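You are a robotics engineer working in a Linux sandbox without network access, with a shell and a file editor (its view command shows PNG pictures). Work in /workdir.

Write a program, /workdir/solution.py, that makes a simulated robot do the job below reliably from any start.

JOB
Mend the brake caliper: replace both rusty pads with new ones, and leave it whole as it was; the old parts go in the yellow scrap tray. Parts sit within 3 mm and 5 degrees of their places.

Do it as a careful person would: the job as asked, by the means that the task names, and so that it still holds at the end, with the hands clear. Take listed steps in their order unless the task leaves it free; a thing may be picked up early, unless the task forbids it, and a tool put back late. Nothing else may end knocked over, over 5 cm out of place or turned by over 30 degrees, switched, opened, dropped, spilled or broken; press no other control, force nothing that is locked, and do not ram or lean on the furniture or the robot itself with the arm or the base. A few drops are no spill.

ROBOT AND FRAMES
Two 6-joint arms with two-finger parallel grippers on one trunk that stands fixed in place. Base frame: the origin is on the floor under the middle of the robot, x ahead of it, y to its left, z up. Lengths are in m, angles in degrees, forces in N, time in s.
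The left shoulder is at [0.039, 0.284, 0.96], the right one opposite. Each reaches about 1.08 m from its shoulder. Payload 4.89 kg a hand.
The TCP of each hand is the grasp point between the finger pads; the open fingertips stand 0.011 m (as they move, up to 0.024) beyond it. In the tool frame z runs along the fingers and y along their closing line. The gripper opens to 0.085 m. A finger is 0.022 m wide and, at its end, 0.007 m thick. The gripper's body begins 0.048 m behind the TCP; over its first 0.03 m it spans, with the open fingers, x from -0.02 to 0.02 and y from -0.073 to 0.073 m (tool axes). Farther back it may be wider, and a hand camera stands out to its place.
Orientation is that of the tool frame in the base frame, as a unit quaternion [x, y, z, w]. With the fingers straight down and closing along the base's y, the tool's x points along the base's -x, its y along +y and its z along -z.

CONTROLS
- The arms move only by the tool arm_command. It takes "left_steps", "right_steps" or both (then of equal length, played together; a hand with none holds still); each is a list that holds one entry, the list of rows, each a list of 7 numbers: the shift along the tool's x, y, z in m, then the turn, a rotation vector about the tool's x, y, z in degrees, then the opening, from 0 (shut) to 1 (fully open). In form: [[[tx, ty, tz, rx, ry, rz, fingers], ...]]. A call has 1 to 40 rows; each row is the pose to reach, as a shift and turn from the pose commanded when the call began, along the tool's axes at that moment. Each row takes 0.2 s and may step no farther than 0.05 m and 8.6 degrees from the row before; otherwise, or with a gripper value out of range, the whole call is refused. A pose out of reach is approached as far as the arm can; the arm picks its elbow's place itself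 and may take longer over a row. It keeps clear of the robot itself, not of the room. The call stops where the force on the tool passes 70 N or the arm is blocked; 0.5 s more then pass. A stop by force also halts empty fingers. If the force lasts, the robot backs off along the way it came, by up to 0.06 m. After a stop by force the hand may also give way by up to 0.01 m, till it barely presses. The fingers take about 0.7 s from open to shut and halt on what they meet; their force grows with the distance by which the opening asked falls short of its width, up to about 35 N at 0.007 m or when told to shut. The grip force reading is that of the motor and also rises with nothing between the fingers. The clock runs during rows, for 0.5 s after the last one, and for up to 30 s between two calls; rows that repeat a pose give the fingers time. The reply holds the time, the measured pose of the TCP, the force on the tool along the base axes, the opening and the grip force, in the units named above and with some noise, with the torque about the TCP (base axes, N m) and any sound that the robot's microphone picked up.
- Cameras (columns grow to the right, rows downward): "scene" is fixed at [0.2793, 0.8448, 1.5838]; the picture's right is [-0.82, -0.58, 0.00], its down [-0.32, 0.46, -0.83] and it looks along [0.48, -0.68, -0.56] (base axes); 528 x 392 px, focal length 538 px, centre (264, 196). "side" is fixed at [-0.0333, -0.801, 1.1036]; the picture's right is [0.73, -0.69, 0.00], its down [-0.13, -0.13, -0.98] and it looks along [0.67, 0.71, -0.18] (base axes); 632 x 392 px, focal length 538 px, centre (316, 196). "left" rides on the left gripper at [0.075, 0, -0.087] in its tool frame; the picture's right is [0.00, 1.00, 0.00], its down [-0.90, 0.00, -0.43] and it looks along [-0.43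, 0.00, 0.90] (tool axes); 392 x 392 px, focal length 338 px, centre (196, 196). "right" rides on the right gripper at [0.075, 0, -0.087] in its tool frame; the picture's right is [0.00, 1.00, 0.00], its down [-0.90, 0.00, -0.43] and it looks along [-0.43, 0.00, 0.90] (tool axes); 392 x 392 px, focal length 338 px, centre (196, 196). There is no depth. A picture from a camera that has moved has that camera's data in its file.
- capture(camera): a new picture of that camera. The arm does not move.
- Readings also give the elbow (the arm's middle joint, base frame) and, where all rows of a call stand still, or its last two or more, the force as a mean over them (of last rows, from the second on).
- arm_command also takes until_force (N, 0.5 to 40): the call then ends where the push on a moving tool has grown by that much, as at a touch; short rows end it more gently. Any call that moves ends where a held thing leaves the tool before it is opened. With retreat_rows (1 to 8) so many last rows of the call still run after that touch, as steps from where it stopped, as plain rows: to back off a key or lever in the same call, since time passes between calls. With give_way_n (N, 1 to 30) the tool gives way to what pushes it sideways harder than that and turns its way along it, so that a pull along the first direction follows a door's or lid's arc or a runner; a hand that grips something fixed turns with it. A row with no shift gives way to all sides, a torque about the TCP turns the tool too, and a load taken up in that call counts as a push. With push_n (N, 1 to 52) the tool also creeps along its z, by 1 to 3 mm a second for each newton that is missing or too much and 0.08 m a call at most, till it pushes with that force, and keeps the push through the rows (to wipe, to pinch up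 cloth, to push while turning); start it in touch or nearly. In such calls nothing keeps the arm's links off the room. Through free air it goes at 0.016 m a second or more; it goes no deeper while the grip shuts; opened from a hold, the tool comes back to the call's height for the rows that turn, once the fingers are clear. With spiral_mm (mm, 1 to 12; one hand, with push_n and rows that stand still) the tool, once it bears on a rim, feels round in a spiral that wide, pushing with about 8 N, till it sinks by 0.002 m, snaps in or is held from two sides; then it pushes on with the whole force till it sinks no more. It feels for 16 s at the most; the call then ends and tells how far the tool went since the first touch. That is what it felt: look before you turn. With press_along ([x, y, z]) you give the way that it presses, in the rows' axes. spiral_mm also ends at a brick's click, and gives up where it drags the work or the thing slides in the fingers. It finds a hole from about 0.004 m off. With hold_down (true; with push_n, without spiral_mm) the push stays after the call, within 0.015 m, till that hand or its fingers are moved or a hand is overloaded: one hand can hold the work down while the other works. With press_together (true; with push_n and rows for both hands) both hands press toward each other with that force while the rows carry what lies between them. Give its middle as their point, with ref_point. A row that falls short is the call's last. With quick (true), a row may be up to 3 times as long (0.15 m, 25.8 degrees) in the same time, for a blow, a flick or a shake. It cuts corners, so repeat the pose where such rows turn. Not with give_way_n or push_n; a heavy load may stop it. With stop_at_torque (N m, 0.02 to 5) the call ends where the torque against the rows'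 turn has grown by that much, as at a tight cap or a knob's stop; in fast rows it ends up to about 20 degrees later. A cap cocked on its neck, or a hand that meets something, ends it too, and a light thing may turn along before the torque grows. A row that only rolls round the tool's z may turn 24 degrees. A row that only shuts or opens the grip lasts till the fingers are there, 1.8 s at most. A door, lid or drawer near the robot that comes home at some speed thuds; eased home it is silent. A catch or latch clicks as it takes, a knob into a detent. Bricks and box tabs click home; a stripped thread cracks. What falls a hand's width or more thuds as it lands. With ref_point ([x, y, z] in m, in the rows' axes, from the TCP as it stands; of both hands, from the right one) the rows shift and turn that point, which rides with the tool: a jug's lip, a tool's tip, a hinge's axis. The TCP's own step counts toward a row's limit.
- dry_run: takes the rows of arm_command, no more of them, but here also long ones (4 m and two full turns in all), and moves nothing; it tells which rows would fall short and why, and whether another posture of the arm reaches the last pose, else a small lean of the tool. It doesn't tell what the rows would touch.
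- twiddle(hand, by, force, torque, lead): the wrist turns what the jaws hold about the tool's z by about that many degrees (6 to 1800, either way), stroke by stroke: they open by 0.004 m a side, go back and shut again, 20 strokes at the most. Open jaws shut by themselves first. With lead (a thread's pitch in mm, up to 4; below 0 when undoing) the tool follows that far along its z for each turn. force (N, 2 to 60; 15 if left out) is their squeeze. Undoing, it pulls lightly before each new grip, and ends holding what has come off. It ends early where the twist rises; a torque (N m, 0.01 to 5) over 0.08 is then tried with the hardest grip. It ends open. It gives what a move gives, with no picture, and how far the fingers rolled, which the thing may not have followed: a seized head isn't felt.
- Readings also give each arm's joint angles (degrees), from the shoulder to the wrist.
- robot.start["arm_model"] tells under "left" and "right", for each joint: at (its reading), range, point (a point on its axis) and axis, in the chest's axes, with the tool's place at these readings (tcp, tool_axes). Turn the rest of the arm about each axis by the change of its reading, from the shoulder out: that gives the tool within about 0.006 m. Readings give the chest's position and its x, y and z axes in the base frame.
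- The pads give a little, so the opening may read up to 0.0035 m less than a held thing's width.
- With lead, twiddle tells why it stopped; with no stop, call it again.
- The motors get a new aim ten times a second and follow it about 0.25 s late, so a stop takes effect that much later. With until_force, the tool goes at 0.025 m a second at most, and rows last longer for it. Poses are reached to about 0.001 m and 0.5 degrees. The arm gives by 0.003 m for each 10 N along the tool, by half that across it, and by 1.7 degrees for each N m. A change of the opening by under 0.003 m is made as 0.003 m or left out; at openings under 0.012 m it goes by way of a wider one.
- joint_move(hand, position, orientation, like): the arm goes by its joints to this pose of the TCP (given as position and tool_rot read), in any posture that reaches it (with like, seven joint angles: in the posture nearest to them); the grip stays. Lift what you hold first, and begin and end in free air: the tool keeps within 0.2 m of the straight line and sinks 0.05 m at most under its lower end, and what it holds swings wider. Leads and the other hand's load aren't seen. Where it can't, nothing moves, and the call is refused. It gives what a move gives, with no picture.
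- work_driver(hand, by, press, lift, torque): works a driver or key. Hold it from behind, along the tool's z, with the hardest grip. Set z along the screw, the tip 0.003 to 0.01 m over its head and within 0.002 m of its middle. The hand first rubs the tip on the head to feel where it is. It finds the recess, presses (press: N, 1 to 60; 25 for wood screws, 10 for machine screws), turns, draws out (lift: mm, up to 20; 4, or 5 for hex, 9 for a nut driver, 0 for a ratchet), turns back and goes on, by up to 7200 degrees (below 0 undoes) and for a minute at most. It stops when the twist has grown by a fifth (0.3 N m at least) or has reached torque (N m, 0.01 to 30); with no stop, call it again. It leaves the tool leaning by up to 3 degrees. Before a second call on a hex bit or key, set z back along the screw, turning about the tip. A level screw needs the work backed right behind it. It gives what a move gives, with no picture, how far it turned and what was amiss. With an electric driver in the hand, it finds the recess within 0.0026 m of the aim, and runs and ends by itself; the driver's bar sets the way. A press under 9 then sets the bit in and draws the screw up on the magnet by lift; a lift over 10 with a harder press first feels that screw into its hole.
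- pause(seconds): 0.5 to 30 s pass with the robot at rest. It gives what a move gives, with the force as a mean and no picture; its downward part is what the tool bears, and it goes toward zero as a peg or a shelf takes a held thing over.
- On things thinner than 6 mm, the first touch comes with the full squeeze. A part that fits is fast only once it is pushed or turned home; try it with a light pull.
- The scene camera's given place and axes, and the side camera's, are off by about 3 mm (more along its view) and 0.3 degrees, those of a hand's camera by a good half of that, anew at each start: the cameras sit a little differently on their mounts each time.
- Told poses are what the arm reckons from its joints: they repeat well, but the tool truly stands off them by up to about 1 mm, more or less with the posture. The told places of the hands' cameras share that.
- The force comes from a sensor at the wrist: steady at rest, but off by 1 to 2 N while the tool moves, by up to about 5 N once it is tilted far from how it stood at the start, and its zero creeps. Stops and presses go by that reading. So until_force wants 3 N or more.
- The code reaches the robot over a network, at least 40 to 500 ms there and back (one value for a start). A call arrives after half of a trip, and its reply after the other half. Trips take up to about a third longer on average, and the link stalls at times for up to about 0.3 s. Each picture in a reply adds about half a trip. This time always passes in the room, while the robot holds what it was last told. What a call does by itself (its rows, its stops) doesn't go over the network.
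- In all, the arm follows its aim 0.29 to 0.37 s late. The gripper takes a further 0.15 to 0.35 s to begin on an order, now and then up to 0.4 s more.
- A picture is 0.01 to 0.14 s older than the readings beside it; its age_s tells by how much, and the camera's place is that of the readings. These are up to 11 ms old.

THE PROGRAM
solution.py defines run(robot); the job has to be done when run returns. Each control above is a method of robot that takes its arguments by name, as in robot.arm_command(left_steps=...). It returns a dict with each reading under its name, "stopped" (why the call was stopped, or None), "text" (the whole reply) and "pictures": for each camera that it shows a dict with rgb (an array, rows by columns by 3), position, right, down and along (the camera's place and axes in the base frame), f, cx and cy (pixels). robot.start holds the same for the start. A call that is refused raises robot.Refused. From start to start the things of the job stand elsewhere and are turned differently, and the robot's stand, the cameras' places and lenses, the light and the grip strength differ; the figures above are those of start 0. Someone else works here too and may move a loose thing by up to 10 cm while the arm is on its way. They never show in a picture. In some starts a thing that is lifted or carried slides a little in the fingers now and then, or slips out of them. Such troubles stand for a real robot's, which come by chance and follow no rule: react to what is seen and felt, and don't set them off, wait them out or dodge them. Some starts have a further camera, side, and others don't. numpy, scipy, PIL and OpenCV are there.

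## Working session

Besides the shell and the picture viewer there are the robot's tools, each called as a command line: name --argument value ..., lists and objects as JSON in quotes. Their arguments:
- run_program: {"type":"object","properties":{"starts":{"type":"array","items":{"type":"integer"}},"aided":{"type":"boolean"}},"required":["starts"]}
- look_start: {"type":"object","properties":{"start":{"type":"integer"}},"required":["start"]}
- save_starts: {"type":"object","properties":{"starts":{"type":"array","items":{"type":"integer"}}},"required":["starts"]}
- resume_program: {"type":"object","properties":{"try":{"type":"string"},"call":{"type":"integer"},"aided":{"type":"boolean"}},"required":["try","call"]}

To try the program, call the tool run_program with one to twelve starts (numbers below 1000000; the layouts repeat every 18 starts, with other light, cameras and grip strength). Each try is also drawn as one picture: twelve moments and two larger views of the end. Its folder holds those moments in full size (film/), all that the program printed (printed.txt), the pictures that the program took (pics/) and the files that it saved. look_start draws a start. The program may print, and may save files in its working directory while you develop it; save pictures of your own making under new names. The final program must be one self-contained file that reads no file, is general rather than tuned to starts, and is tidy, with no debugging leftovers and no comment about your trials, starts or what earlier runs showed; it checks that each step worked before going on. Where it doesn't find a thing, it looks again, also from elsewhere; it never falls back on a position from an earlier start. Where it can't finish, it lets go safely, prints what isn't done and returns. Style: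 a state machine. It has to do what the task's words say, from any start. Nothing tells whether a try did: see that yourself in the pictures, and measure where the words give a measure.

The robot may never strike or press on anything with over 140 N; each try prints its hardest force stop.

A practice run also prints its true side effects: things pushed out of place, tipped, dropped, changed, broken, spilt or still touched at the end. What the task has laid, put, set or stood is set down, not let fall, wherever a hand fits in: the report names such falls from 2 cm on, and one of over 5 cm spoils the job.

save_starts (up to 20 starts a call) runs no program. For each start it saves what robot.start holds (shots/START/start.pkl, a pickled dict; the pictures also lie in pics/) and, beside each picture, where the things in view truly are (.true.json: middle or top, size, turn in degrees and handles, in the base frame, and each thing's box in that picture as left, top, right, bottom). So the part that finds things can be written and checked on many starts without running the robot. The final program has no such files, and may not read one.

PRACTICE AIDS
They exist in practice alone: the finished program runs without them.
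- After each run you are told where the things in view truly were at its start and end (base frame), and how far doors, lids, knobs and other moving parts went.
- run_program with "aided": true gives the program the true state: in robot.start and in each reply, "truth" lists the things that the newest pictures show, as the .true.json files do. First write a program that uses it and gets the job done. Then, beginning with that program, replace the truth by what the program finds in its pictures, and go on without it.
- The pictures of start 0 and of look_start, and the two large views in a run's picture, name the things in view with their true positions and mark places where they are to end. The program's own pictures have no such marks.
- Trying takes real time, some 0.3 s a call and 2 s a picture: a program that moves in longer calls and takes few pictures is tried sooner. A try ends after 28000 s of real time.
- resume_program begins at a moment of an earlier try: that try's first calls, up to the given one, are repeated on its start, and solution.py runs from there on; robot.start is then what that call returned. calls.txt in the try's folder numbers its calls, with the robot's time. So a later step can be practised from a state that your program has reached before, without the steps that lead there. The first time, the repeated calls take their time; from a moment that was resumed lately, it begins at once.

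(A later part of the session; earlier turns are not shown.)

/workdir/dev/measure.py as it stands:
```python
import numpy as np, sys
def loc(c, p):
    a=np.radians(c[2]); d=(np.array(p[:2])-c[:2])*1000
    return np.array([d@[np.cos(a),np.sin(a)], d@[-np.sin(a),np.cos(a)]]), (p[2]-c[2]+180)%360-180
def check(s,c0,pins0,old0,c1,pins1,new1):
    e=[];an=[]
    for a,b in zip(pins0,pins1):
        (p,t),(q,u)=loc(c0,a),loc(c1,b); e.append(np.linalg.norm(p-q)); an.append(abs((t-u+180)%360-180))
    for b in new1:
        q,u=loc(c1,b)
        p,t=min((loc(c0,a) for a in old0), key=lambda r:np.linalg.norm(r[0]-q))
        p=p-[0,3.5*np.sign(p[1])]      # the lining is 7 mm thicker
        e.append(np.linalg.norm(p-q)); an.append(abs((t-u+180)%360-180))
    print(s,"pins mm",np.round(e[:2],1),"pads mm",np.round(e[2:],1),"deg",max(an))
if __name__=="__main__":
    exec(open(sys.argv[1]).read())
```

run_program --starts '[624,625,626,627,628,629,70001,81234,92345,123457,345679,777777]'

```text
start 624: the program ran to its end; ended at 522 s after 203 calls; force stops 0; side effects: none; picture: runs/028_start624/film.png
truly, at the start (base frame, m): red caliper middle [0.897, -0.107, 0.784], turned -98.0 degrees; new blue pad middle [0.842, 0.14, 0.787], turned -90.0 degrees; new blue pad middle [0.778, 0.14, 0.787], turned 90.0 degrees; pad pin middle [0.893, -0.08, 0.82], turned -98.0 degrees; pad pin middle [0.886, -0.131, 0.82], turned -98.0 degrees; rusty pad middle [0.919, -0.11, 0.807], turned -98.0 degrees; rusty pad middle [0.875, -0.104, 0.807], turned 82.0 degrees; scrap top [0.703, -0.08, 0.744], turned -90.0 degrees; yellow scrap tray middle [0.703, -0.08, 0.754], turned -90.0 degrees
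truly, at the end (base frame, m): red caliper middle [0.898, -0.107, 0.784], turned -98.0 degrees; new blue pad middle [0.917, -0.11, 0.807], turned -98.0 degrees; new blue pad middle [0.879, -0.104, 0.807], turned 83.0 degrees; pad pin middle [0.894, -0.08, 0.82], turned -98.0 degrees; pad pin middle [0.887, -0.132, 0.82], turned -98.0 degrees; rusty pad middle [0.703, -0.035, 0.748], turned 180.0 degrees; rusty pad middle [0.703, -0.13, 0.748], turned 0.0 degrees; scrap top [0.703, -0.08, 0.744], turned -90.0 degrees
Both pads are changed.

start 625: the program ran to its end; ended at 501 s after 206 calls; force stops 0; side effects: none; picture: runs/028_start625/film.png
truly, at the start (base frame, m): red caliper middle [0.873, 0.098, 0.784], turned 27.0 degrees; new blue pad middle [0.66, 0.042, 0.787], turned 0.0 degrees; new blue pad middle [0.66, -0.022, 0.787], turned 180.0 degrees; pad pin middle [0.853, 0.08, 0.82], turned 27.0 degrees; pad pin middle [0.899, 0.104, 0.82], turned 27.0 degrees; rusty pad middle [0.863, 0.118, 0.807], turned 27.0 degrees; rusty pad middle [0.883, 0.078, 0.807], turned -153.0 degrees; scrap top [0.88, -0.097, 0.744], turned 0.0 degrees; brake pad leaflet middle [0.707, 0.35, 0.873], turned 3.0 degrees
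truly, at the end (base frame, m): red caliper middle [0.874, 0.098, 0.784], turned 27.0 degrees; new blue pad middle [0.865, 0.115, 0.807], turned 28.0 degrees; new blue pad middle [0.883, 0.081, 0.807], turned -153.0 degrees; pad pin middle [0.854, 0.08, 0.82], turned 27.0 degrees; pad pin middle [0.9, 0.103, 0.82], turned 27.0 degrees; rusty pad middle [0.927, -0.097, 0.748], turned -91.0 degrees; rusty pad middle [0.833, -0.095, 0.748], turned 0.0 degrees; scrap top [0.88, -0.097, 0.744], turned 0.0 degrees; brake pad leaflet middle [0.707, 0.35, 0.873], turned 3.0 degrees
Both pads are changed.

start 626: the program ran to its end; ended at 560 s after 203 calls; force stops 0; side effects: none; picture: runs/028_start626/film.png
truly, at the start (base frame, m): red caliper middle [0.924, -0.15, 0.784], turned -98.0 degrees; new blue pad middle [0.842, 0.09, 0.787], turned -90.0 degrees; new blue pad middle [0.778, 0.09, 0.787], turned 90.0 degrees; pad pin middle [0.921, -0.124, 0.82], turned -98.0 degrees; pad pin middle [0.914, -0.175, 0.82], turned -98.0 degrees; rusty pad middle [0.947, -0.153, 0.807], turned -98.0 degrees; rusty pad middle [0.902, -0.147, 0.807], turned 82.0 degrees; scrap top [0.738, -0.098, 0.744], turned -91.0 degrees; yellow scrap tray middle [0.738, -0.098, 0.754], turned -91.0 degrees
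truly, at the end (base frame, m): red caliper middle [0.925, -0.151, 0.784], turned -98.0 degrees; new blue pad middle [0.944, -0.154, 0.807], turned -98.0 degrees; new blue pad middle [0.906, -0.148, 0.807], turned 83.0 degrees; pad pin middle [0.922, -0.124, 0.82], turned -98.0 degrees; pad pin middle [0.915, -0.175, 0.82], turned -98.0 degrees; rusty pad middle [0.738, -0.051, 0.748], turned 179.0 degrees; rusty pad middle [0.737, -0.158, 0.748], turned 179.0 degrees; scrap top [0.738, -0.098, 0.744], turned -91.0 degrees
Both pads are changed.

start 627: the program ran to its end; ended at 491 s after 203 calls; force stops 0; side effects: none; picture: runs/028_start627/film.png
truly, at the start (base frame, m): red caliper middle [0.901, -0.144, 0.784], turned -61.0 degrees; new blue pad middle [0.842, 0.09, 0.787], turned -90.0 degrees; new blue pad middle [0.778, 0.09, 0.787], turned 90.0 degrees; pad pin middle [0.882, -0.125, 0.82], turned -61.0 degrees; pad pin middle [0.908, -0.171, 0.82], turned -61.0 degrees; rusty pad middle [0.921, -0.133, 0.807], turned -61.0 degrees; rusty pad middle [0.882, -0.155, 0.807], turned 119.0 degrees; scrap top [0.703, -0.13, 0.744], turned -90.0 degrees; yellow scrap tray middle [0.703, -0.13, 0.754], turned -90.0 degrees
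truly, at the end (base frame, m): red caliper middle [0.902, -0.145, 0.784], turned -61.0 degrees; new blue pad middle [0.918, -0.136, 0.807], turned -61.0 degrees; new blue pad middle [0.885, -0.155, 0.807], turned 120.0 degrees; pad pin middle [0.883, -0.126, 0.82], turned -61.0 degrees; pad pin middle [0.908, -0.171, 0.82], turned -61.0 degrees; rusty pad middle [0.703, -0.177, 0.748], turned 0.0 degrees; rusty pad middle [0.702, -0.083, 0.748], turned -1.0 degrees; scrap top [0.703, -0.13, 0.744], turned -90.0 degrees
Both pads are changed.

start 628: the program ran to its end; ended at 498 s after 203 calls; force stops 0; side effects: none; picture: runs/028_start628/film.png
truly, at the start (base frame, m): red caliper middle [0.921, -0.113, 0.784], turned -91.0 degrees; new blue pad middle [0.842, 0.14, 0.787], turned -90.0 degrees; new blue pad middle [0.778, 0.14, 0.787], turned 90.0 degrees; pad pin middle [0.914, -0.087, 0.82], turned -91.0 degrees; pad pin middle [0.913, -0.139, 0.82], turned -91.0 degrees; rusty pad middle [0.943, -0.113, 0.807], turned -91.0 degrees; rusty pad middle [0.898, -0.112, 0.807], turned 89.0 degrees; scrap top [0.703, -0.08, 0.744], turned -90.0 degrees; yellow scrap tray middle [0.703, -0.08, 0.754], turned -90.0 degrees
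truly, at the end (base frame, m): red caliper middle [0.921, -0.113, 0.784], turned -91.0 degrees; new blue pad middle [0.94, -0.114, 0.807], turned -91.0 degrees; new blue pad middle [0.902, -0.112, 0.807], turned 88.0 degrees; pad pin middle [0.915, -0.087, 0.82], turned -92.0 degrees; pad pin middle [0.913, -0.139, 0.82], turned -92.0 degrees; rusty pad middle [0.703, -0.035, 0.748], turned 180.0 degrees; rusty pad middle [0.703, -0.14, 0.748], turned -180.0 degrees; scrap top [0.703, -0.08, 0.744], turned -90.0 degrees
Both pads are changed.

start 629: the program ran to its end; ended at 540 s after 227 calls; force stops 0; side effects: none; picture: runs/028_start629/film.png
truly, at the start (base frame, m): red caliper middle [0.9, -0.076, 0.784], turned -106.0 degrees; new blue pad middle [0.842, 0.19, 0.787], turned -90.0 degrees; new blue pad middle [0.778, 0.19, 0.787], turned 90.0 degrees; pad pin middle [0.9, -0.049, 0.82], turned -106.0 degrees; pad pin middle [0.886, -0.099, 0.82], turned -106.0 degrees; rusty pad middle [0.922, -0.082, 0.807], turned -106.0 degrees; rusty pad middle [0.879, -0.07, 0.807], turned 74.0 degrees; scrap top [0.703, -0.03, 0.744], turned -90.0 degrees; yellow scrap tray middle [0.703, -0.03, 0.754], turned -90.0 degrees
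truly, at the end (base frame, m): red caliper middle [0.901, -0.076, 0.784], turned -106.0 degrees; new blue pad middle [0.92, -0.082, 0.807], turned -106.0 degrees; new blue pad middle [0.882, -0.071, 0.807], turned 74.0 degrees; pad pin middle [0.901, -0.049, 0.82], turned -106.0 degrees; pad pin middle [0.887, -0.099, 0.82], turned -106.0 degrees; rusty pad middle [0.703, 0.017, 0.748], turned 180.0 degrees; rusty pad middle [0.703, -0.089, 0.748], turned 180.0 degrees; scrap top [0.703, -0.03, 0.744], turned -90.0 degrees
fit_pad: the new pad slipped out of the fingers
Both pads are changed.

start 70001: the program ran to its end; ended at 532 s after 209 calls; force stops 0; side effects: none; picture: runs/028_start70001/film.png
truly, at the start (base frame, m): red caliper middle [0.9, -0.076, 0.784], turned -106.0 degrees; new blue pad middle [0.842, 0.19, 0.787], turned -90.0 degrees; new blue pad middle [0.778, 0.19, 0.787], turned 90.0 degrees; pad pin middle [0.9, -0.049, 0.82], turned -106.0 degrees; pad pin middle [0.886, -0.099, 0.82], turned -106.0 degrees; rusty pad middle [0.922, -0.082, 0.807], turned -106.0 degrees; rusty pad middle [0.879, -0.07, 0.807], turned 74.0 degrees; scrap top [0.703, -0.03, 0.744], turned -90.0 degrees; yellow scrap tray middle [0.703, -0.03, 0.754], turned -90.0 degrees
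truly, at the end (base frame, m): red caliper middle [0.902, -0.076, 0.784], turned -106.0 degrees; new blue pad middle [0.92, -0.081, 0.807], turned -106.0 degrees; new blue pad middle [0.884, -0.071, 0.807], turned 74.0 degrees; pad pin middle [0.902, -0.049, 0.82], turned -106.0 degrees; pad pin middle [0.888, -0.099, 0.82], turned -106.0 degrees; rusty pad middle [0.703, 0.016, 0.748], turned -180.0 degrees; rusty pad middle [0.703, -0.089, 0.748], turned -180.0 degrees; scrap top [0.703, -0.03, 0.744], turned -90.0 degrees
Both pads are changed.

start 81234: the program ran to its end; ended at 562 s after 231 calls; force stops 0; side effects: none; picture: runs/028_start81234/film.png
truly, at the start (base frame, m): red caliper middle [0.899, -0.058, 0.784], turned -68.0 degrees; new blue pad middle [0.842, 0.19, 0.787], turned -90.0 degrees; new blue pad middle [0.778, 0.19, 0.787], turned 90.0 degrees; pad pin middle [0.883, -0.036, 0.82], turned -68.0 degrees; pad pin middle [0.902, -0.085, 0.82], turned -68.0 degrees; rusty pad middle [0.92, -0.049, 0.807], turned -68.0 degrees; rusty pad middle [0.878, -0.066, 0.807], turned 112.0 degrees; scrap top [0.703, -0.03, 0.744], turned -90.0 degrees; yellow scrap tray middle [0.703, -0.03, 0.754], turned -90.0 degrees
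truly, at the end (base frame, m): red caliper middle [0.9, -0.058, 0.784], turned -68.0 degrees; new blue pad middle [0.917, -0.051, 0.807], turned -68.0 degrees; new blue pad middle [0.883, -0.065, 0.807], turned 112.0 degrees; pad pin middle [0.884, -0.036, 0.82], turned -68.0 degrees; pad pin middle [0.903, -0.085, 0.82], turned -68.0 degrees; rusty pad middle [0.704, 0.017, 0.748], turned 180.0 degrees; rusty pad middle [0.703, -0.09, 0.748], turned 180.0 degrees; scrap top [0.703, -0.03, 0.744], turned -90.0 degrees
fit_pad: the new pad slipped out of the fingers
Both pads are changed.

start 92345: the program ran to its end; ended at 571 s after 203 calls; force stops 0; side effects: none; picture: runs/028_start92345/film.png
truly, at the start (base frame, m): red caliper middle [0.901, -0.158, 0.784], turned -120.0 degrees; new blue pad middle [0.842, 0.09, 0.787], turned -90.0 degrees; new blue pad middle [0.778, 0.09, 0.787], turned 90.0 degrees; pad pin middle [0.907, -0.132, 0.82], turned -120.0 degrees; pad pin middle [0.881, -0.177, 0.82], turned -120.0 degrees; rusty pad middle [0.92, -0.169, 0.807], turned -120.0 degrees; rusty pad middle [0.881, -0.147, 0.807], turned 60.0 degrees; scrap top [0.703, -0.13, 0.744], turned -90.0 degrees; yellow scrap tray middle [0.703, -0.13, 0.754], turned -90.0 degrees
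truly, at the end (base frame, m): red caliper middle [0.901, -0.158, 0.784], turned -120.0 degrees; new blue pad middle [0.917, -0.167, 0.807], turned -120.0 degrees; new blue pad middle [0.885, -0.148, 0.807], turned 60.0 degrees; pad pin middle [0.908, -0.132, 0.82], turned -120.0 degrees; pad pin middle [0.882, -0.177, 0.82], turned -120.0 degrees; rusty pad middle [0.703, -0.176, 0.748], turned 0.0 degrees; rusty pad middle [0.702, -0.069, 0.748], turned 1.0 degrees; scrap top [0.703, -0.13, 0.744], turned -90.0 degrees
Both pads are changed.

start 123457: the program ran to its end; ended at 562 s after 205 calls; force stops 0; side effects: none; picture: runs/028_start123457/film.png
truly, at the start (base frame, m): red caliper middle [0.873, 0.098, 0.784], turned 27.0 degrees; new blue pad middle [0.66, 0.042, 0.787], turned 0.0 degrees; new blue pad middle [0.66, -0.022, 0.787], turned 180.0 degrees; pad pin middle [0.853, 0.08, 0.82], turned 27.0 degrees; pad pin middle [0.899, 0.104, 0.82], turned 27.0 degrees; rusty pad middle [0.863, 0.118, 0.807], turned 27.0 degrees; rusty pad middle [0.883, 0.078, 0.807], turned -153.0 degrees; scrap top [0.88, -0.097, 0.744], turned 0.0 degrees; brake pad leaflet middle [0.707, 0.35, 0.873], turned 3.0 degrees; yellow scrap tray middle [0.88, -0.097, 0.754], turned 0.0 degrees
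truly, at the end (base frame, m): red caliper middle [0.874, 0.098, 0.784], turned 27.0 degrees; new blue pad middle [0.865, 0.115, 0.807], turned 27.0 degrees; new blue pad middle [0.883, 0.081, 0.807], turned -153.0 degrees; pad pin middle [0.854, 0.08, 0.82], turned 27.0 degrees; pad pin middle [0.9, 0.103, 0.82], turned 27.0 degrees; rusty pad middle [0.917, -0.098, 0.748], turned -90.0 degrees; rusty pad middle [0.825, -0.105, 0.748], turned -8.0 degrees; scrap top [0.879, -0.098, 0.744], turned 1.0 degrees; brake pad leaflet middle [0.707, 0.35, 0.873], turned 3.0 degrees
Both pads are changed.

start 345679: the program ran to its end; ended at 531 s after 203 calls; force stops 0; side effects: none; picture: runs/028_start345679/film.png
truly, at the start (base frame, m): red caliper middle [0.896, -0.087, 0.784], turned -61.0 degrees; new blue pad middle [0.842, 0.14, 0.787], turned -90.0 degrees; new blue pad middle [0.778, 0.14, 0.787], turned 90.0 degrees; pad pin middle [0.878, -0.067, 0.82], turned -61.0 degrees; pad pin middle [0.902, -0.113, 0.82], turned -61.0 degrees; rusty pad middle [0.916, -0.076, 0.807], turned -61.0 degrees; rusty pad middle [0.877, -0.098, 0.807], turned 119.0 degrees; scrap top [0.703, -0.08, 0.744], turned -90.0 degrees; yellow scrap tray middle [0.703, -0.08, 0.754], turned -90.0 degrees
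truly, at the end (base frame, m): red caliper middle [0.897, -0.087, 0.784], turned -62.0 degrees; new blue pad middle [0.914, -0.079, 0.807], turned -62.0 degrees; new blue pad middle [0.88, -0.097, 0.807], turned 118.0 degrees; pad pin middle [0.878, -0.068, 0.82], turned -62.0 degrees; pad pin middle [0.903, -0.113, 0.82], turned -62.0 degrees; rusty pad middle [0.703, -0.034, 0.748], turned 180.0 degrees; rusty pad middle [0.703, -0.128, 0.748], turned 0.0 degrees; scrap top [0.703, -0.08, 0.744], turned -90.0 degrees
Both pads are changed.

start 777777: the program ran to its end; ended at 552 s after 203 calls; force stops 0; side effects: none; picture: runs/028_start777777/film.png
truly, at the start (base frame, m): red caliper middle [0.901, -0.144, 0.784], turned -61.0 degrees; new blue pad middle [0.842, 0.09, 0.787], turned -90.0 degrees; new blue pad middle [0.778, 0.09, 0.787], turned 90.0 degrees; pad pin middle [0.882, -0.125, 0.82], turned -61.0 degrees; pad pin middle [0.908, -0.17, 0.82], turned -61.0 degrees; rusty pad middle [0.921, -0.133, 0.807], turned -61.0 degrees; rusty pad middle [0.882, -0.155, 0.807], turned 119.0 degrees; scrap top [0.703, -0.13, 0.744], turned -90.0 degrees; yellow scrap tray middle [0.703, -0.13, 0.754], turned -90.0 degrees
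truly, at the end (base frame, m): red caliper middle [0.902, -0.145, 0.784], turned -61.0 degrees; new blue pad middle [0.919, -0.135, 0.807], turned -60.0 degrees; new blue pad middle [0.885, -0.154, 0.807], turned 119.0 degrees; pad pin middle [0.883, -0.125, 0.82], turned -61.0 degrees; pad pin middle [0.908, -0.171, 0.82], turned -61.0 degrees; rusty pad middle [0.703, -0.175, 0.748], turned 0.0 degrees; rusty pad middle [0.703, -0.071, 0.748], turned 0.0 degrees; scrap top [0.703, -0.13, 0.744], turned -90.0 degrees
Both pads are changed.
```

View /workdir/runs/028_start629/film.png

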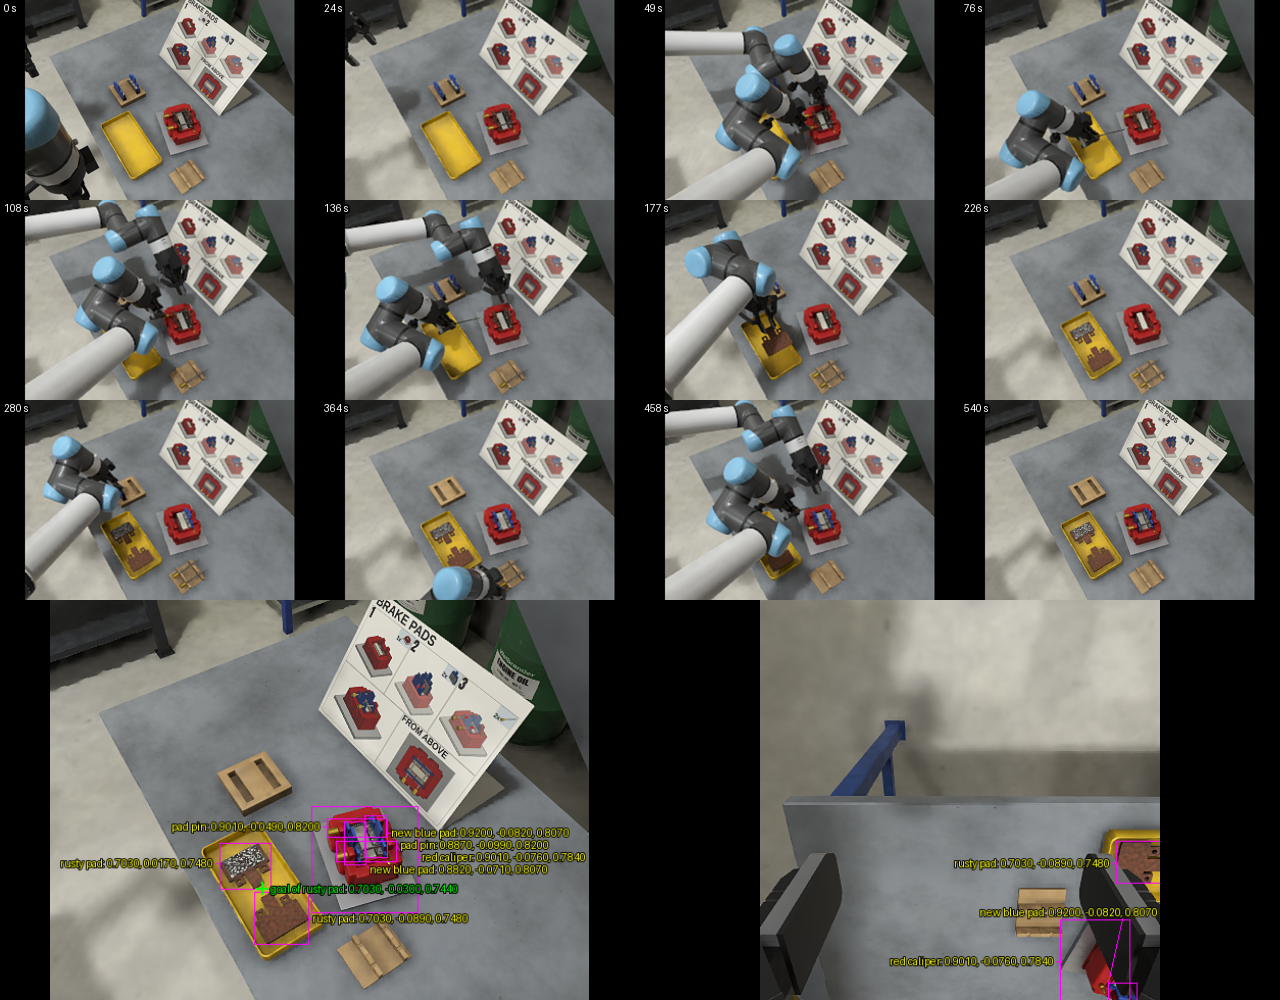

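View /workdir/runs/028_start81234/film.png

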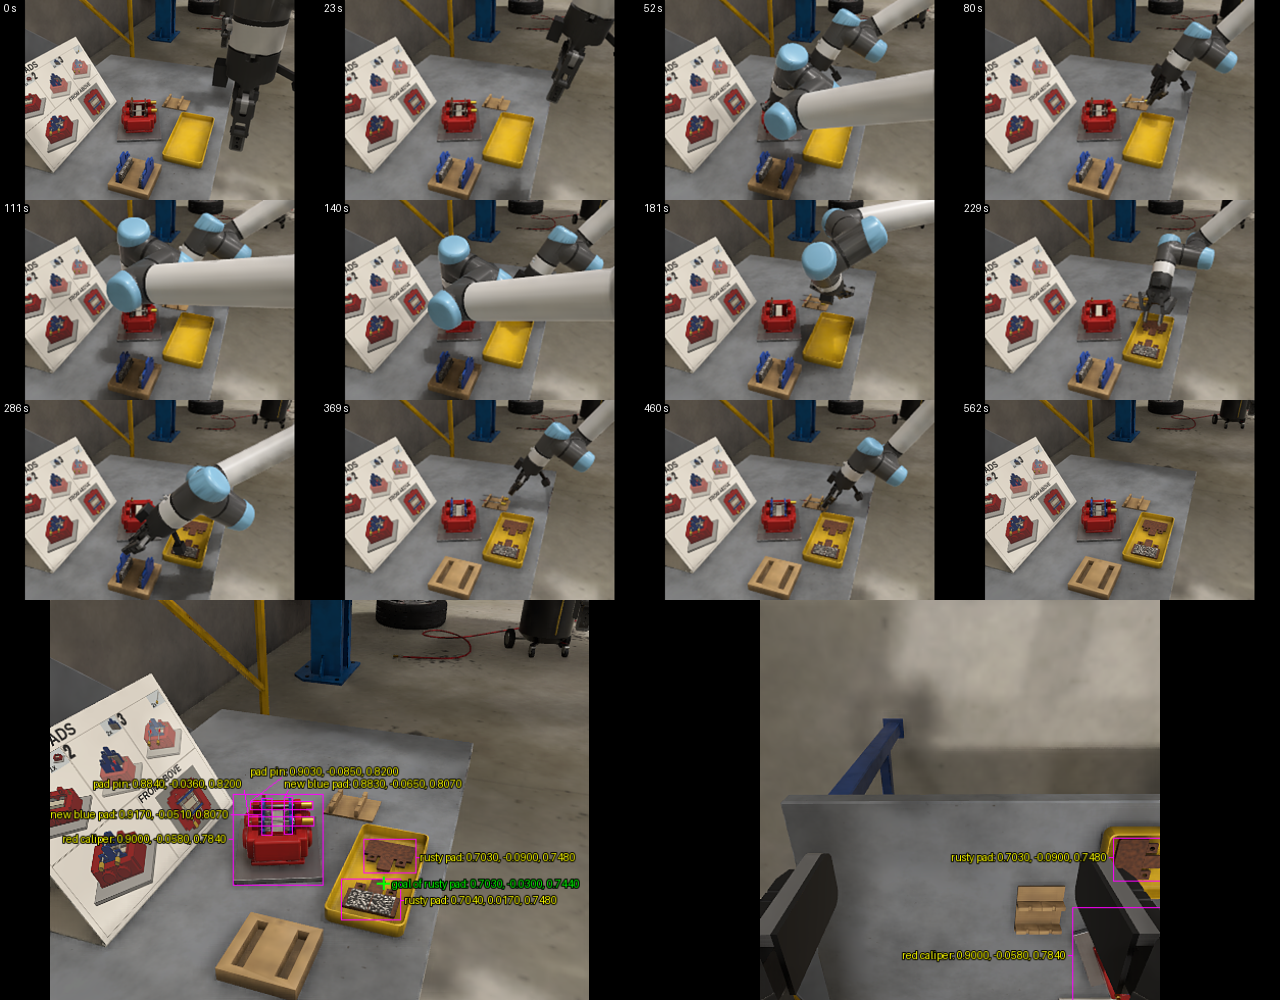

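View /workdir/runs/028_start123457/film.png

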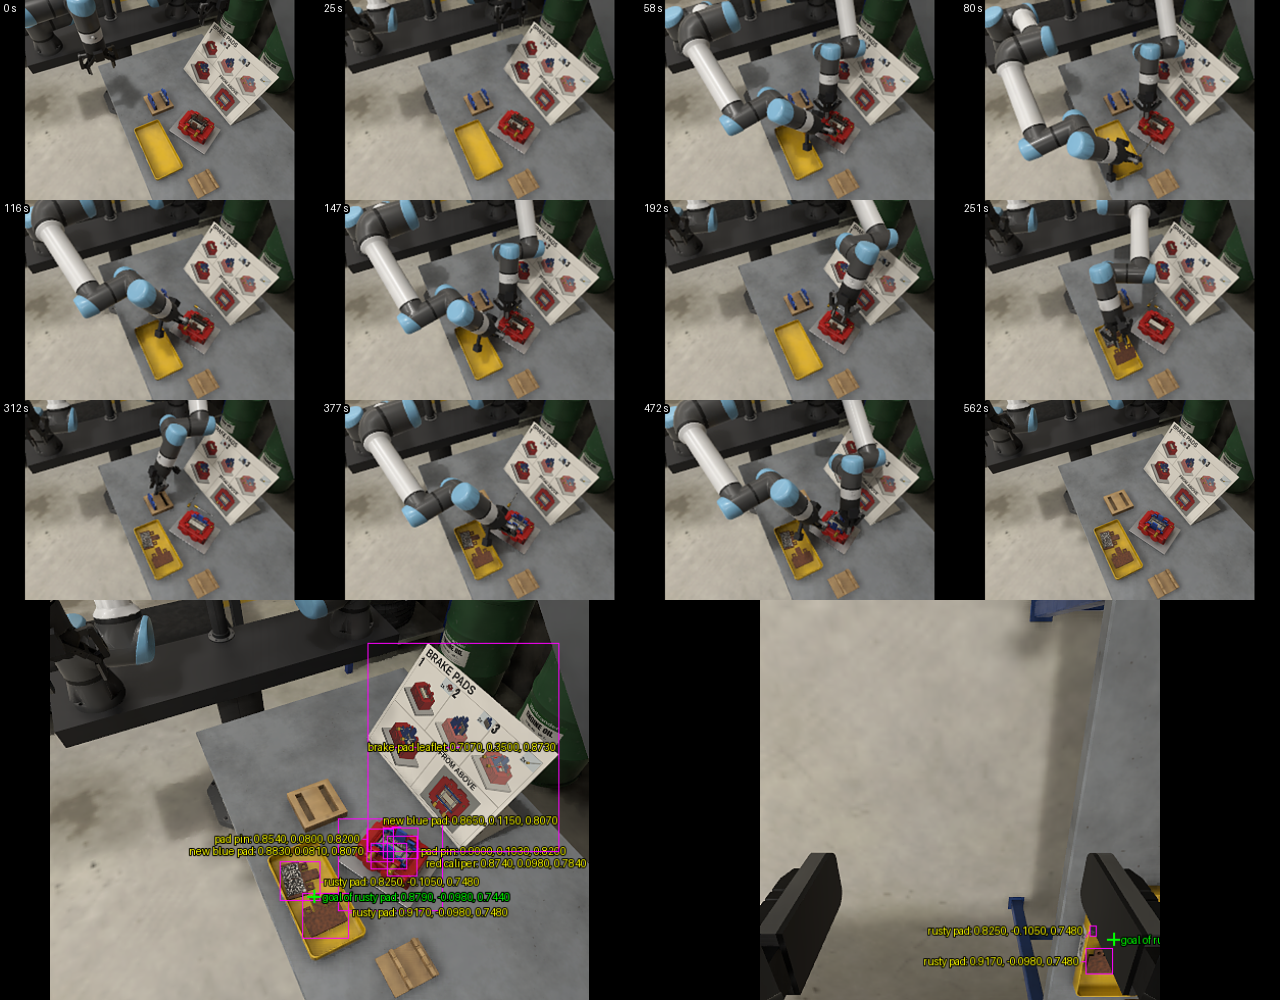

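```bash
cd /workdir && cat > /tmp/m28.py <<'EOF'
check(624,(.897,-.107,-98),[(.893,-.08,-98),(.886,-.131,-98)],[(.919,-.11,-98),(.875,-.104,82)],(.898,-.107,-98),[(.894,-.08,-98),(.887,-.132,-98)],[(.917,-.11,-98),(.879,-.104,83)])
check(625,(.873,.098,27),[(.853,.08,27),(.899,.104,27)],[(.863,.118,27),(.883,.078,-153)],(.874,.098,27),[(.854,.08,27),(.9,.103,27)],[(.865,.115,28),(.883,.081,-153)])
check(626,(.924,-.15,-98),[(.921,-.124,-98),(.914,-.175,-98)],[(.947,-.153,-98),(.902,-.147,82)],(.925,-.151,-98),[(.922,-.124,-98),(.915,-.175,-98)],[(.944,-.154,-98),(.906,-.148,83)])
check(627,(.901,-.144,-61),[(.882,-.125,-61),(.908,-.171,-61)],[(.921,-.133,-61),(.882,-.155,119)],(.902,-.145,-61),[(.883,-.126,-61),(.908,-.171,-61)],[(.918,-.136,-61),(.885,-.155,120)])
check(628,(.921,-.113,-91),[(.914,-.087,-91),(.913,-.139,-91)],[(.943,-.113,-91),(.898,-.112,89)],(.921,-.113,-91),[(.915,-.087,-92),(.913,-.139,-92)],[(.94,-.114,-91),(.902,-.112,88)])
check(629,(.9,-.076,-106),[(.9,-.049,-106),(.886,-.099,-106)],[(.922,-.082,-106),(.879,-.07,74)],(.901,-.076,-106),[(.901,-.049,-106),(.887,-.099,-106)],[(.92,-.082,-106),(.882,-.071,74)])
check(70001,(.9,-.076,-106),[(.9,-.049,-106),(.886,-.099,-106)],[(.922,-.082,-106),(.879,-.07,74)],(.902,-.076,-106),[(.902,-.049,-106),(.888,-.099,-106)],[(.92,-.081,-106),(.884,-.071,74)])
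check(81234,(.899,-.058,-68),[(.883,-.036,-68),(.902,-.085,-68)],[(.92,-.049,-68),(.878,-.066,112)],(.9,-.058,-68),[(.884,-.036,-68),(.903,-.085,-68)],[(.917,-.051,-68),(.883,-.065,112)])
check(92345,(.901,-.158,-120),[(.907,-.132,-120),(.881,-.177,-120)],[(.92,-.169,-120),(.881,-.147,60)],(.901,-.158,-120),[(.908,-.132,-120),(.882,-.177,-120)],[(.917,-.167,-120),(.885,-.148,60)])
check(123457,(.873,.098,27),[(.853,.08,27),(.899,.104,27)],[(.863,.118,27),(.883,.078,-153)],(.874,.098,27),[(.854,.08,27),(.9,.103,27)],[(.865,.115,27),(.883,.081,-153)])
check(345679,(.896,-.087,-61),[(.878,-.067,-61),(.902,-.113,-61)],[(.916,-.076,-61),(.877,-.098,119)],(.897,-.087,-62),[(.878,-.068,-62),(.903,-.113,-62)],[(.914,-.079,-62),(.88,-.097,118)])
check(777777,(.901,-.144,-61),[(.882,-.125,-61),(.908,-.17,-61)],[(.921,-.133,-61),(.882,-.155,119)],(.902,-.145,-61),[(.883,-.125,-61),(.908,-.171,-61)],[(.919,-.135,-60),(.885,-.154,119)])
EOF
python dev/measure.py /tmp/m28.py; cmp solution.py runs/028_start629/solution.py && echo same
```

```text
624 pins mm [0. 1.] pads mm [0.7 0.7] deg 1
625 pins mm [0. 1.] pads mm [0.6 0.6] deg 1
626 pins mm [1. 1.] pads mm [0.7 0.7] deg 1
627 pins mm [0.  1.4] pads mm [1.  1.3] deg 1
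628 pins mm [1. 0.] pads mm [1.2 0.5] deg 1
629 pins mm [0. 0.] pads mm [1.  1.4] deg 0
70001 pins mm [0. 0.] pads mm [0.6 0.4] deg 0
81234 pins mm [0. 0.] pads mm [1.  0.8] deg 0
92345 pins mm [1. 1.] pads mm [0.3 1.2] deg 0
123457 pins mm [0. 1.] pads mm [0.6 0.6] deg 0
345679 pins mm [1.9 0.5] pads mm [1.  1.3] deg 0
777777 pins mm [1. 1.] pads mm [0.7 1.1] deg 1
same
```

```bash
cd /workdir && sed -n 1440,1863p solution.py
```

```text
                return thing
        for part in self.world.resting(*world.fixtures):
            shown, pixels = presence(part, views, self.world.resting(part))
            if pixels > 80 and shown < 0.15:
                part.lose()
        return next((part for part in world.parts if not part.known and not self.seek(part, views, needed)), None)


# ---------------------------------------------------------------- the job

# Where a hand looks from: ahead of its shoulder, inwards and up (m), turned inwards and tilted ahead (degrees).
VANTAGES = [((0.46, 0.08, 0.14, -32, 15), (0.52, 0.22, 0.13, 0, 15), (0.52, 0.22, 0.13, 50, 28)),
            ((0.68, 0.12, 0.12, 25, 12), (0.62, 0.36, 0.12, 10, 22), (0.38, 0.16, 0.14, 10, 0)),
            ((0.66, 0.06, 0.12, -25, 20), (0.66, 0.26, 0.16, 60, 8))]
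MOST_SETBACKS, MOST_BUMPS, MOST_STEPS = 14, 3, 90


class Setback(Exception):
    """A step didn't work out. The job looks again and goes on from what it then sees."""


class Job:
    """A state machine: each state is a method that returns the next one."""

    def __init__(self, robot):
        readings = dict(robot.start)
        self.robot, self.world = robot, World()
        self.hands = [Hand(robot, readings, name) for name in HANDS]
        self.planner, self.eyes = Planner(self.world, self.hands), Eyes(self.world, self.hands)
        self.troubles = (Setback, robot.Refused)
        self.holder = self.missed = None
        self.setbacks = self.bumps = 0

    def run(self):
        state = self.rise
        for _ in range(MOST_STEPS):
            try:
                state = state()
            except self.troubles as trouble:
                print(f"{state.__name__}: {trouble}")
                self.setbacks += 1
                state = self.survey
            if not state or self.setbacks > MOST_SETBACKS or self.bumps > MOST_BUMPS:
                break
        if state:
            self.give_up()

    def next_state(self, all_done=None):
        """The step that is due, judged by where the parts are."""
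        world, held = self.world, self.held()
        pins_in = any(pin.host is world.caliper for pin in world.pins)
        old_pads_gone = all(pad.host is world.tray for pad in world.old_pads)
        pads_done = old_pads_gone and all(map(world.seated, world.new_pads))
        if held in world.old_pads:
            return self.scrap_pad
        if held in world.new_pads:
            return self.fit_pad if old_pads_gone and not pins_in else self.set_aside
        if held:
            return self.thread_pin if pads_done else self.set_aside
        if pads_done:
            if all(map(world.seated, world.pins)):
                return all_done or self.survey
            standing_out = any(pin.host is world.caliper and not world.seated(pin) for pin in world.pins)
            return self.press_pin if standing_out else self.thread_pin
        if any(pin.host in (None, world.tray) for pin in world.pins):
            return self.gather_pin
        if pins_in and (old_pads_gone or any(pad.host is world.caliper for pad in world.old_pads)):
            return self.draw_pin
        return self.fit_pad if old_pads_gone else self.scrap_pad

    # ---- the states

    def rise(self):
        """Lift both hands clear of whatever stands on the table."""
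        for hand in self.hands:
            self.move(hand, moved(hand.pose, Z * max(0, hand.home[2, 3] - hand.pose[2, 3])), settle=1)
        return self.survey

    def survey(self):
        """Look over the table and find every thing anew, from more places if one is missing."""
        views = []
        self.let_go_of_caliper()
        for vantages in VANTAGES:
            for hand in self.hands:
                views += self.look_around(hand, vantages)
            missing = self.eyes.take_stock(views, 0.3 if vantages is VANTAGES[-1] else 0.55)
            if not missing:
                return self.next_state(self.finish)
        raise Setback(f"the {missing.name} isn't to be seen")

    def draw_pin(self):
        """Pull a pin out, slowly while it is tight, and with a new grip if it has slid in the fingers."""
        world, planner = self.world, self.planner
        pin = next(pin for pin in world.pins if pin.host is world.caliper)
        hand, grip, way, _ = self.choose(pin, FIRM_GRIPS[Pin], planner.drawing(pin), planner.berths(pin))
        self.take(hand, pin, grip, way)
        _, nearly_loose, _, out = way.poses
        began = world.standing_out(pin)
        if began < PIN_TIGHT - 5:
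            self.eyes.look(hand)
            stuck = self.move(hand, nearly_loose @ grip, step=2, until_force=40)
            quality, pose = self.eyes.slid_pin(pin, hand.look())
            slid = quality < 0.3 or apart(pose, pin.pose)[0] > 3
            pin.put(pose if quality >= 0.3 else pin.pose, hand)
            if stuck or slid:
                self.release(hand, pin, levelled(pin.pose), world.caliper)
                if world.standing_out(pin) < began + 3:
                    raise Setback("the pin is stuck")
                return self.draw_pin
        if self.move(hand, out @ grip, step=4, settle=0, until_force=40):
            self.release(hand, pin, levelled(pin.pose), world.caliper)
            raise Setback("the pin doesn't come out")
        self.let_go_of_caliper()
        return self.set_aside

    def gather_pin(self):
        """Pick up a pin that has fallen into the tray or onto something."""
        self.pick(next(pin for pin in self.world.pins if pin.host in (None, self.world.tray)), [])
        return self.set_aside

    def set_aside(self):
        world, part = self.world, self.held()
        hand = part.host
        way = self.bring(part, self.planner.berths)
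        if not way:
            self.put_down(hand)
            raise Setback(f"the {part.name} has no good place as it is held")
        touch = 3 if isinstance(part, Pin) else 6
        self.move(hand, raised(way.poses[0], -4) @ inverse(part.offset), step=4, until_force=touch)
        self.release(hand, part, way.poses[0] if way.host else world.flat(part, part.pose), way.host or world.table)
        self.sight(hand, part)
        return self.next_state()

    def scrap_pad(self):
        world, places = self.world, self.planner.scrap_places
        pad = self.held() or min((pad for pad in world.old_pads[::-1] if pad.host is not world.tray),
                                 key=lambda pad: pad.host is world.caliper)
        way = (self.held() or self.pick(pad, places(pad), any_grip=True)) and self.bring(pad, places)
        if not way:
            return self.set_aside
        hand, (low, steep, _) = pad.host, way.poses
        self.move(hand, steep @ inverse(pad.offset), step=5, settle=0, until_force=5)
        self.move(hand, low @ inverse(pad.offset), step=4, until_force=25)
        self.release(hand, pad, world.laid(pad, steep), world.tray)
        self.sight(hand, pad)
        return self.next_state()

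    def fit_pad(self):
        world, seats = self.world, self.planner.pad_seats
        pad = self.held() or min((pad for pad in world.new_pads if not world.seated(pad)),
                                 key=lambda pad: pad.host is world.rack)
        way = (self.held() or self.pick(pad, seats(pad))) and self.bring(pad, seats)
        if not way:
            return self.set_aside
        hand, seat = pad.host, way.poses[0]
        for across in (0, -2, 2):
            self.move(hand, seat @ shift(across, 0, 68) @ inverse(pad.offset), step=8)
            self.move(hand, seat @ shift(across, 0, -5) @ inverse(pad.offset), step=4, until_force=7)
            if pad.place[2] - seat[2, 3] < 4 * MM:
                self.release(hand, pad, seat, world.caliper)
                self.sight(hand, pad)
                return self.next_state()
            self.move(hand, moved(hand.pose, Z * (seat[2, 3] + 0.075 - pad.place[2])), step=8)
            self.eyes.look(hand)
        raise Setback("the pad catches on its way in")

    def thread_pin(self):
        """Guide a pin through the lugs and the pads' ears, as far as the fingers can push it."""
        world, seats = self.world, self.planner.pin_seats
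        pin = self.held() or min((pin for pin in world.pins if not world.seated(pin)),
                                 key=lambda pin: pin.host is not None)
        way = (self.held() or self.pick(pin, seats(pin))) and self.bring(pin, seats)
        if not way:
            return self.set_aside
        hand = pin.host
        self.hold_caliper(hand, way.poses @ inverse(pin.offset))
        nearly_home, _, before, above, _ = way.poses
        self.move(hand, *np.array([above, above, before]) @ inverse(pin.offset), step=12, until_force=10)
        for dip in (0, 2.5, -2.5, 5, -5, 7.5):
            grip = turn(Y, dip) @ inverse(pin.offset)
            self.move(hand, before @ grip, step=8)
            self.move(hand, before @ shift(56) @ grip, step=4, settle=0, until_force=7)
            # A pin that is in the holes resists being pushed home or, failing that, being pushed aside.
            if world.standing_out(pin) < 60 and (
                    self.move(hand, nearly_home @ grip, step=4, settle=0, until_force=30)
                    or self.move(hand, nearly_home @ shift(y=5) @ grip, step=1.5, until_force=5)):
                self.release(hand, pin, world.seat_of(pin) @ shift(-world.standing_out(pin)), world.caliper)
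                return self.press_pin
            self.move(hand, before @ grip, step=8, settle=0)
        raise Setback("the pin doesn't find its hole")

    def press_pin(self):
        """Press a pin home with the shut fingertips."""
        world, planner = self.world, self.planner
        pin = next(pin for pin in world.pins if pin.host is world.caliper and not world.seated(pin))
        ways = planner.drawing(pin)
        hand, grip, way, _ = self.choose(pin, FIRM_GRIPS[Pin], ways, ways, self.holder and [planner.other(self.holder)])
        self.approach(hand, pin, grip, way)
        seat, push = way.poses[0], fingertip_push(grip)
        start = frame(pin.place, seat[:3, :3]) @ shift(-10) @ push
        self.move(hand, raised(start, 35), step=12, opening=0)
        if self.move(hand, start, step=5, settle=1, until_force=8):
            self.move(hand, raised(start, 35), step=12)
            raise Setback("the fingertips missed the pin")
        if self.move(hand, seat @ shift(7 + min(self.setbacks, 3)) @ push, step=3, until_force=40):
            self.move(hand, seat @ shift(10) @ push, step=3)
        behind = moved(hand.pose, -12 * MM * seat[:3, 0])
        self.move(hand, behind, backed(behind @ inverse(push) @ grip, 36), step=12)
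        self.sight(hand, pin)
        self.let_go_of_caliper()
        if not world.seated(pin):
            raise Setback("the pin doesn't go home")
        return self.next_state()

    def finish(self):
        for hand in self.hands:
            self.park(hand)
        print("Both pads are changed.")

    def give_up(self):
        world = self.world
        with contextlib.suppress(*self.troubles):
            self.let_go_of_caliper()
            if self.held():
                self.set_aside()
        for hand, step in itertools.product(self.hands, (self.put_down, self.park)):
            with contextlib.suppress(*self.troubles):
                step(hand)
        print(f"Not done: {sum(pad.host is not world.tray for pad in world.old_pads)} rusty pad(s) not in the tray,",
              f"{sum(not world.seated(pad) for pad in world.new_pads)} new pad(s) not fitted,",
              f"{sum(not (world.caliper.known and world.seated(pin)) for pin in world.pins)} pin(s) not home.")

    # ---- steps that the states share

    def held(self):
        return next((part for part in self.world.parts if part.host in self.hands), None)

    def choose(self, part, grips, sources, targets, hands=None):
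        for needed in (0.8, -1.0, -2.5):
            choice = self.planner.transfer(part, grips, sources, targets, hands, needed)
            if choice:
                return choice
        raise Setback(f"no hand can take the {part.name} to its place")

    def move(self, hand, *waypoints, **options):
        """Move a hand and notice if its load slips out. Tells why the robot stopped, if it did."""
        stopped, load = hand.move(*waypoints, **options), self.world.load(hand)
        if load and hand.gap < 3:
            load.lose()
            raise Setback(f"the {load.name} slipped out of the fingers")
        return stopped

    def travel(self, hand, goal, opening=None):
        """Go through free air. On the last stretch, down among the things, feel for obstacles."""
        load, gap = self.world.load(hand), hand.gap if opening is None else opening
        path = self.planner.path(hand, goal, gap)
        if not path:
            raise Setback("no clear path")
        step = 25 if load else 45
        poses = route([hand.pose, *np.repeat(path, 2, axis=0)], step, 7)
        free = max((k + 1 for k, pose in enumerate(poses) if self.planner.height(pose, gap, load) > 0.12), default=0)
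        stopped = free and self.move(hand, *poses[:free], step=step, settle=1, opening=opening)
        if not stopped and poses[free:]:
            stopped = self.move(hand, *poses[free:], step=10, settle=1, opening=opening, until_force=10)
        if stopped:
            self.bumps += 1
            self.move(hand, raised(hand.pose, 30))
            raise Setback("the arm met something on its way")

    def park(self, hand):
        if apart(hand.pose, hand.home)[0] > 30 and hand is not self.holder and not self.world.load(hand):
            self.travel(hand, hand.home)

    def look_around(self, hand, vantages):
        """Pictures of the table. A hand with a load stays over it."""
        planner, other, views = self.planner, self.planner.other(hand), []
        if self.world.load(hand):
            self.travel(hand, planner.within_reach(hand, raised(hand.pose, max(0, 1000 - hand.pose[2, 3] / MM))))
            return [self.eyes.look(hand)]
        self.park(other)
        for ahead, inwards, up, swing, tilt in vantages:
            place = hand.base + (ahead, -inwards * hand.side, up)
            goal = upright(place, -swing * hand.side) @ turn(Y, -tilt) @ FINGERS_DOWN
            if planner.room(hand, goal, WIDEST, rival=planner.arm_balls(other, other.pose, other.gap)) > 15:
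                self.travel(hand, goal)
                if hand.opening < WIDEST - 1:
                    self.move(hand, opening=WIDEST, settle=1)
                views.append(self.eyes.look(hand))
        return views

    def sight(self, hand, part):
        """Measure a resting part, and the caliper if it sits in that, from close by."""
        view = self.eyes.look(hand)
        if part.host is self.world.caliper and not self.eyes.measure(part.host, view):
            raise Setback("the caliper isn't where it was")
        if not self.eyes.measure(part, view):
            part.lose()
            raise Setback(f"the {part.name} isn't where it should be")

    def approach(self, hand, part, grip, way):
        """Go to a part, measure it and return the tool's pose to grip it. For a threaded pin, hold the caliper."""
        aim = turn(X, rotation_vector(inverse(part.pose) @ way.poses[0])[0]) @ grip
        self.park(self.planner.other(hand))
        self.travel(hand, backed(part.pose @ aim), part.opening)
        if isinstance(part, Pin) and part.host is self.world.caliper and not self.holder:
            self.watch_caliper(hand)
            self.hold_caliper(hand, way.poses @ grip)
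        self.sight(hand, part)
        return part.pose @ aim

    def take(self, hand, part, grip, way):
        tool = self.approach(hand, part, grip, way)
        if self.move(hand, tool @ shift(z=-14), tool, step=5, settle=1, until_force=8):
            self.move(hand, hand.pose @ shift(z=-0.5), settle=0)
        reached = apart(hand.pose, tool)[0] < 3.5
        if reached:
            self.move(hand, opening=0)
        if not reached or abs(hand.gap - part.width) > 4:
            self.move(hand, opening=part.opening, settle=1)
            self.move(hand, backed(hand.pose))
            part.lose()
            self.missed = part
            raise Setback(f"the fingers missed the {part.name}")
        part.host, part.offset = hand, inverse(grip)

    def pick(self, part, targets, any_grip=False):
        """Take a resting part and lift it clear. True if the grip suits one of the targets, False if only a berth."""
        planner, host = self.planner, part.host
        firm, sources = FIRM_GRIPS[type(part)], planner.ways_up(part, part.pose)
        every = firm + ROUGH_GRIPS[type(part)]
        direct = planner.transfer(part, firm, sources, targets)
        if any_grip and not direct:
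            direct = planner.transfer(part, every, sources, targets)
        choice = direct or planner.transfer(part, every, sources, planner.berths(part))
        if host in (None, self.world.table, self.world.tray) and (not choice or part is self.missed):
            self.drag(part)
        hand, grip, way, _ = choice or self.choose(part, every, sources, planner.berths(part))
        self.take(hand, part, grip, way)
        start = hand.pose
        lift = [moved(start, by) for by in (way.poses[1:] - way.poses[0])[:, :3, 3]]
        if self.move(hand, *lift, step=5, settle=0, until_force=15):
            self.move(hand, start, step=5, until_force=10)
            self.release(hand, part, part.pose, host)
            raise Setback(f"the {part.name} doesn't come up")
        return bool(direct)

    def drag(self, part):
        """If a fallen part is hemmed in, drag it into the open. It then has to be found anew."""
        choice, self.missed = self.planner.dragging(part), None
        if choice:
            hand, tool, by = choice
            self.park(self.planner.other(hand))
            self.travel(hand, raised(tool, 30), 0)
            if self.move(hand, raised(tool, -5), step=4, until_force=4) and apart(hand.pose, tool)[0] < 7:
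                self.move(hand, moved(hand.pose, by), step=5, push_n=8, press_along=hand.downwards)
            self.move(hand, raised(hand.pose, 40), step=12)
            part.lose()
            raise Setback(f"the {part.name} was hemmed in")

    def bring(self, part, targets):
        """Carry a part till it hovers at its place, with both measured. None if the grip suits no place."""
        hand = part.host
        self.park(self.planner.other(hand))
        for tried in range(4):
            ways = targets(part)
            for way in ways:
                distance, angle = apart(way.poses[-1], part.pose)
                way.cost += tried and min(3, distance / 30 + angle / 10)
            _, way = self.planner.best_way(hand, part, inverse(part.offset), ways, needed=-1.5)
            if not way:
                return None
            distance, angle = apart(way.poses[-1], part.pose)
            if tried and distance < 8 and angle < 5:
                return way
            self.travel(hand, way.poses[-1] @ inverse(part.offset))
            view = self.eyes.look(hand)
            if way.host and not self.eyes.measure(way.host, view):
                raise Setback(f"the {way.host.name} isn't where it was")
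        raise Setback(f"the {part.name} doesn't come to rest before its place")

    def release(self, hand, part, pose, host):
        part.put(pose, host)
        self.move(hand, opening=part.opening, settle=1)
        self.move(hand, hand.pose @ shift(z=-14), backed(hand.pose, 36), step=12)

    def put_down(self, hand):
        """Lower a hand's load onto whatever is under it, and let go."""
        load = self.world.load(hand)
        if load:
            height = self.planner.height(hand.pose, hand.gap, load) / MM
            self.move(hand, raised(hand.pose, -height - 3), step=8, until_force=5)
            self.release(hand, load, load.pose, None)
            load.lose()

    def hold_caliper(self, worker, tools):
        """Press the caliper down with the other hand, clear of a worker that sees it and will go through `tools`."""
        hand, caliper = self.planner.other(worker), self.world.caliper
        tool = self.planner.hold(hand, worker, [*tools, worker.pose], Pin.opening)
        if tool is None:
            raise Setback("the other hand can't reach the caliper")
        tool = inverse(caliper.pose) @ tool
        self.travel(hand, raised(caliper.pose @ tool, 35), 0)
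        self.watch_caliper(worker)
        self.holder = hand
        self.move(hand, raised(caliper.pose @ tool, 18), step=12, settle=0)
        touched = self.move(hand, raised(caliper.pose @ tool, -10), step=4, until_force=5)
        if not touched or apart(hand.pose, caliper.pose @ tool)[0] > 7:
            raise Setback("the holding hand missed the caliper")
        self.move(hand, settle=10, push_n=40, hold_down=True, press_along=hand.downwards)
        self.watch_caliper(worker)

    def watch_caliper(self, hand):
        if not self.eyes.measure(self.world.caliper, self.eyes.look(hand)):
            raise Setback("the caliper isn't where it was")

    def let_go_of_caliper(self):
        hand, self.holder = self.holder, None
        if hand:
            self.move(hand, raised(hand.pose, 45), step=12)
            self.park(hand)


def run(robot):
    Job(robot).run()
```

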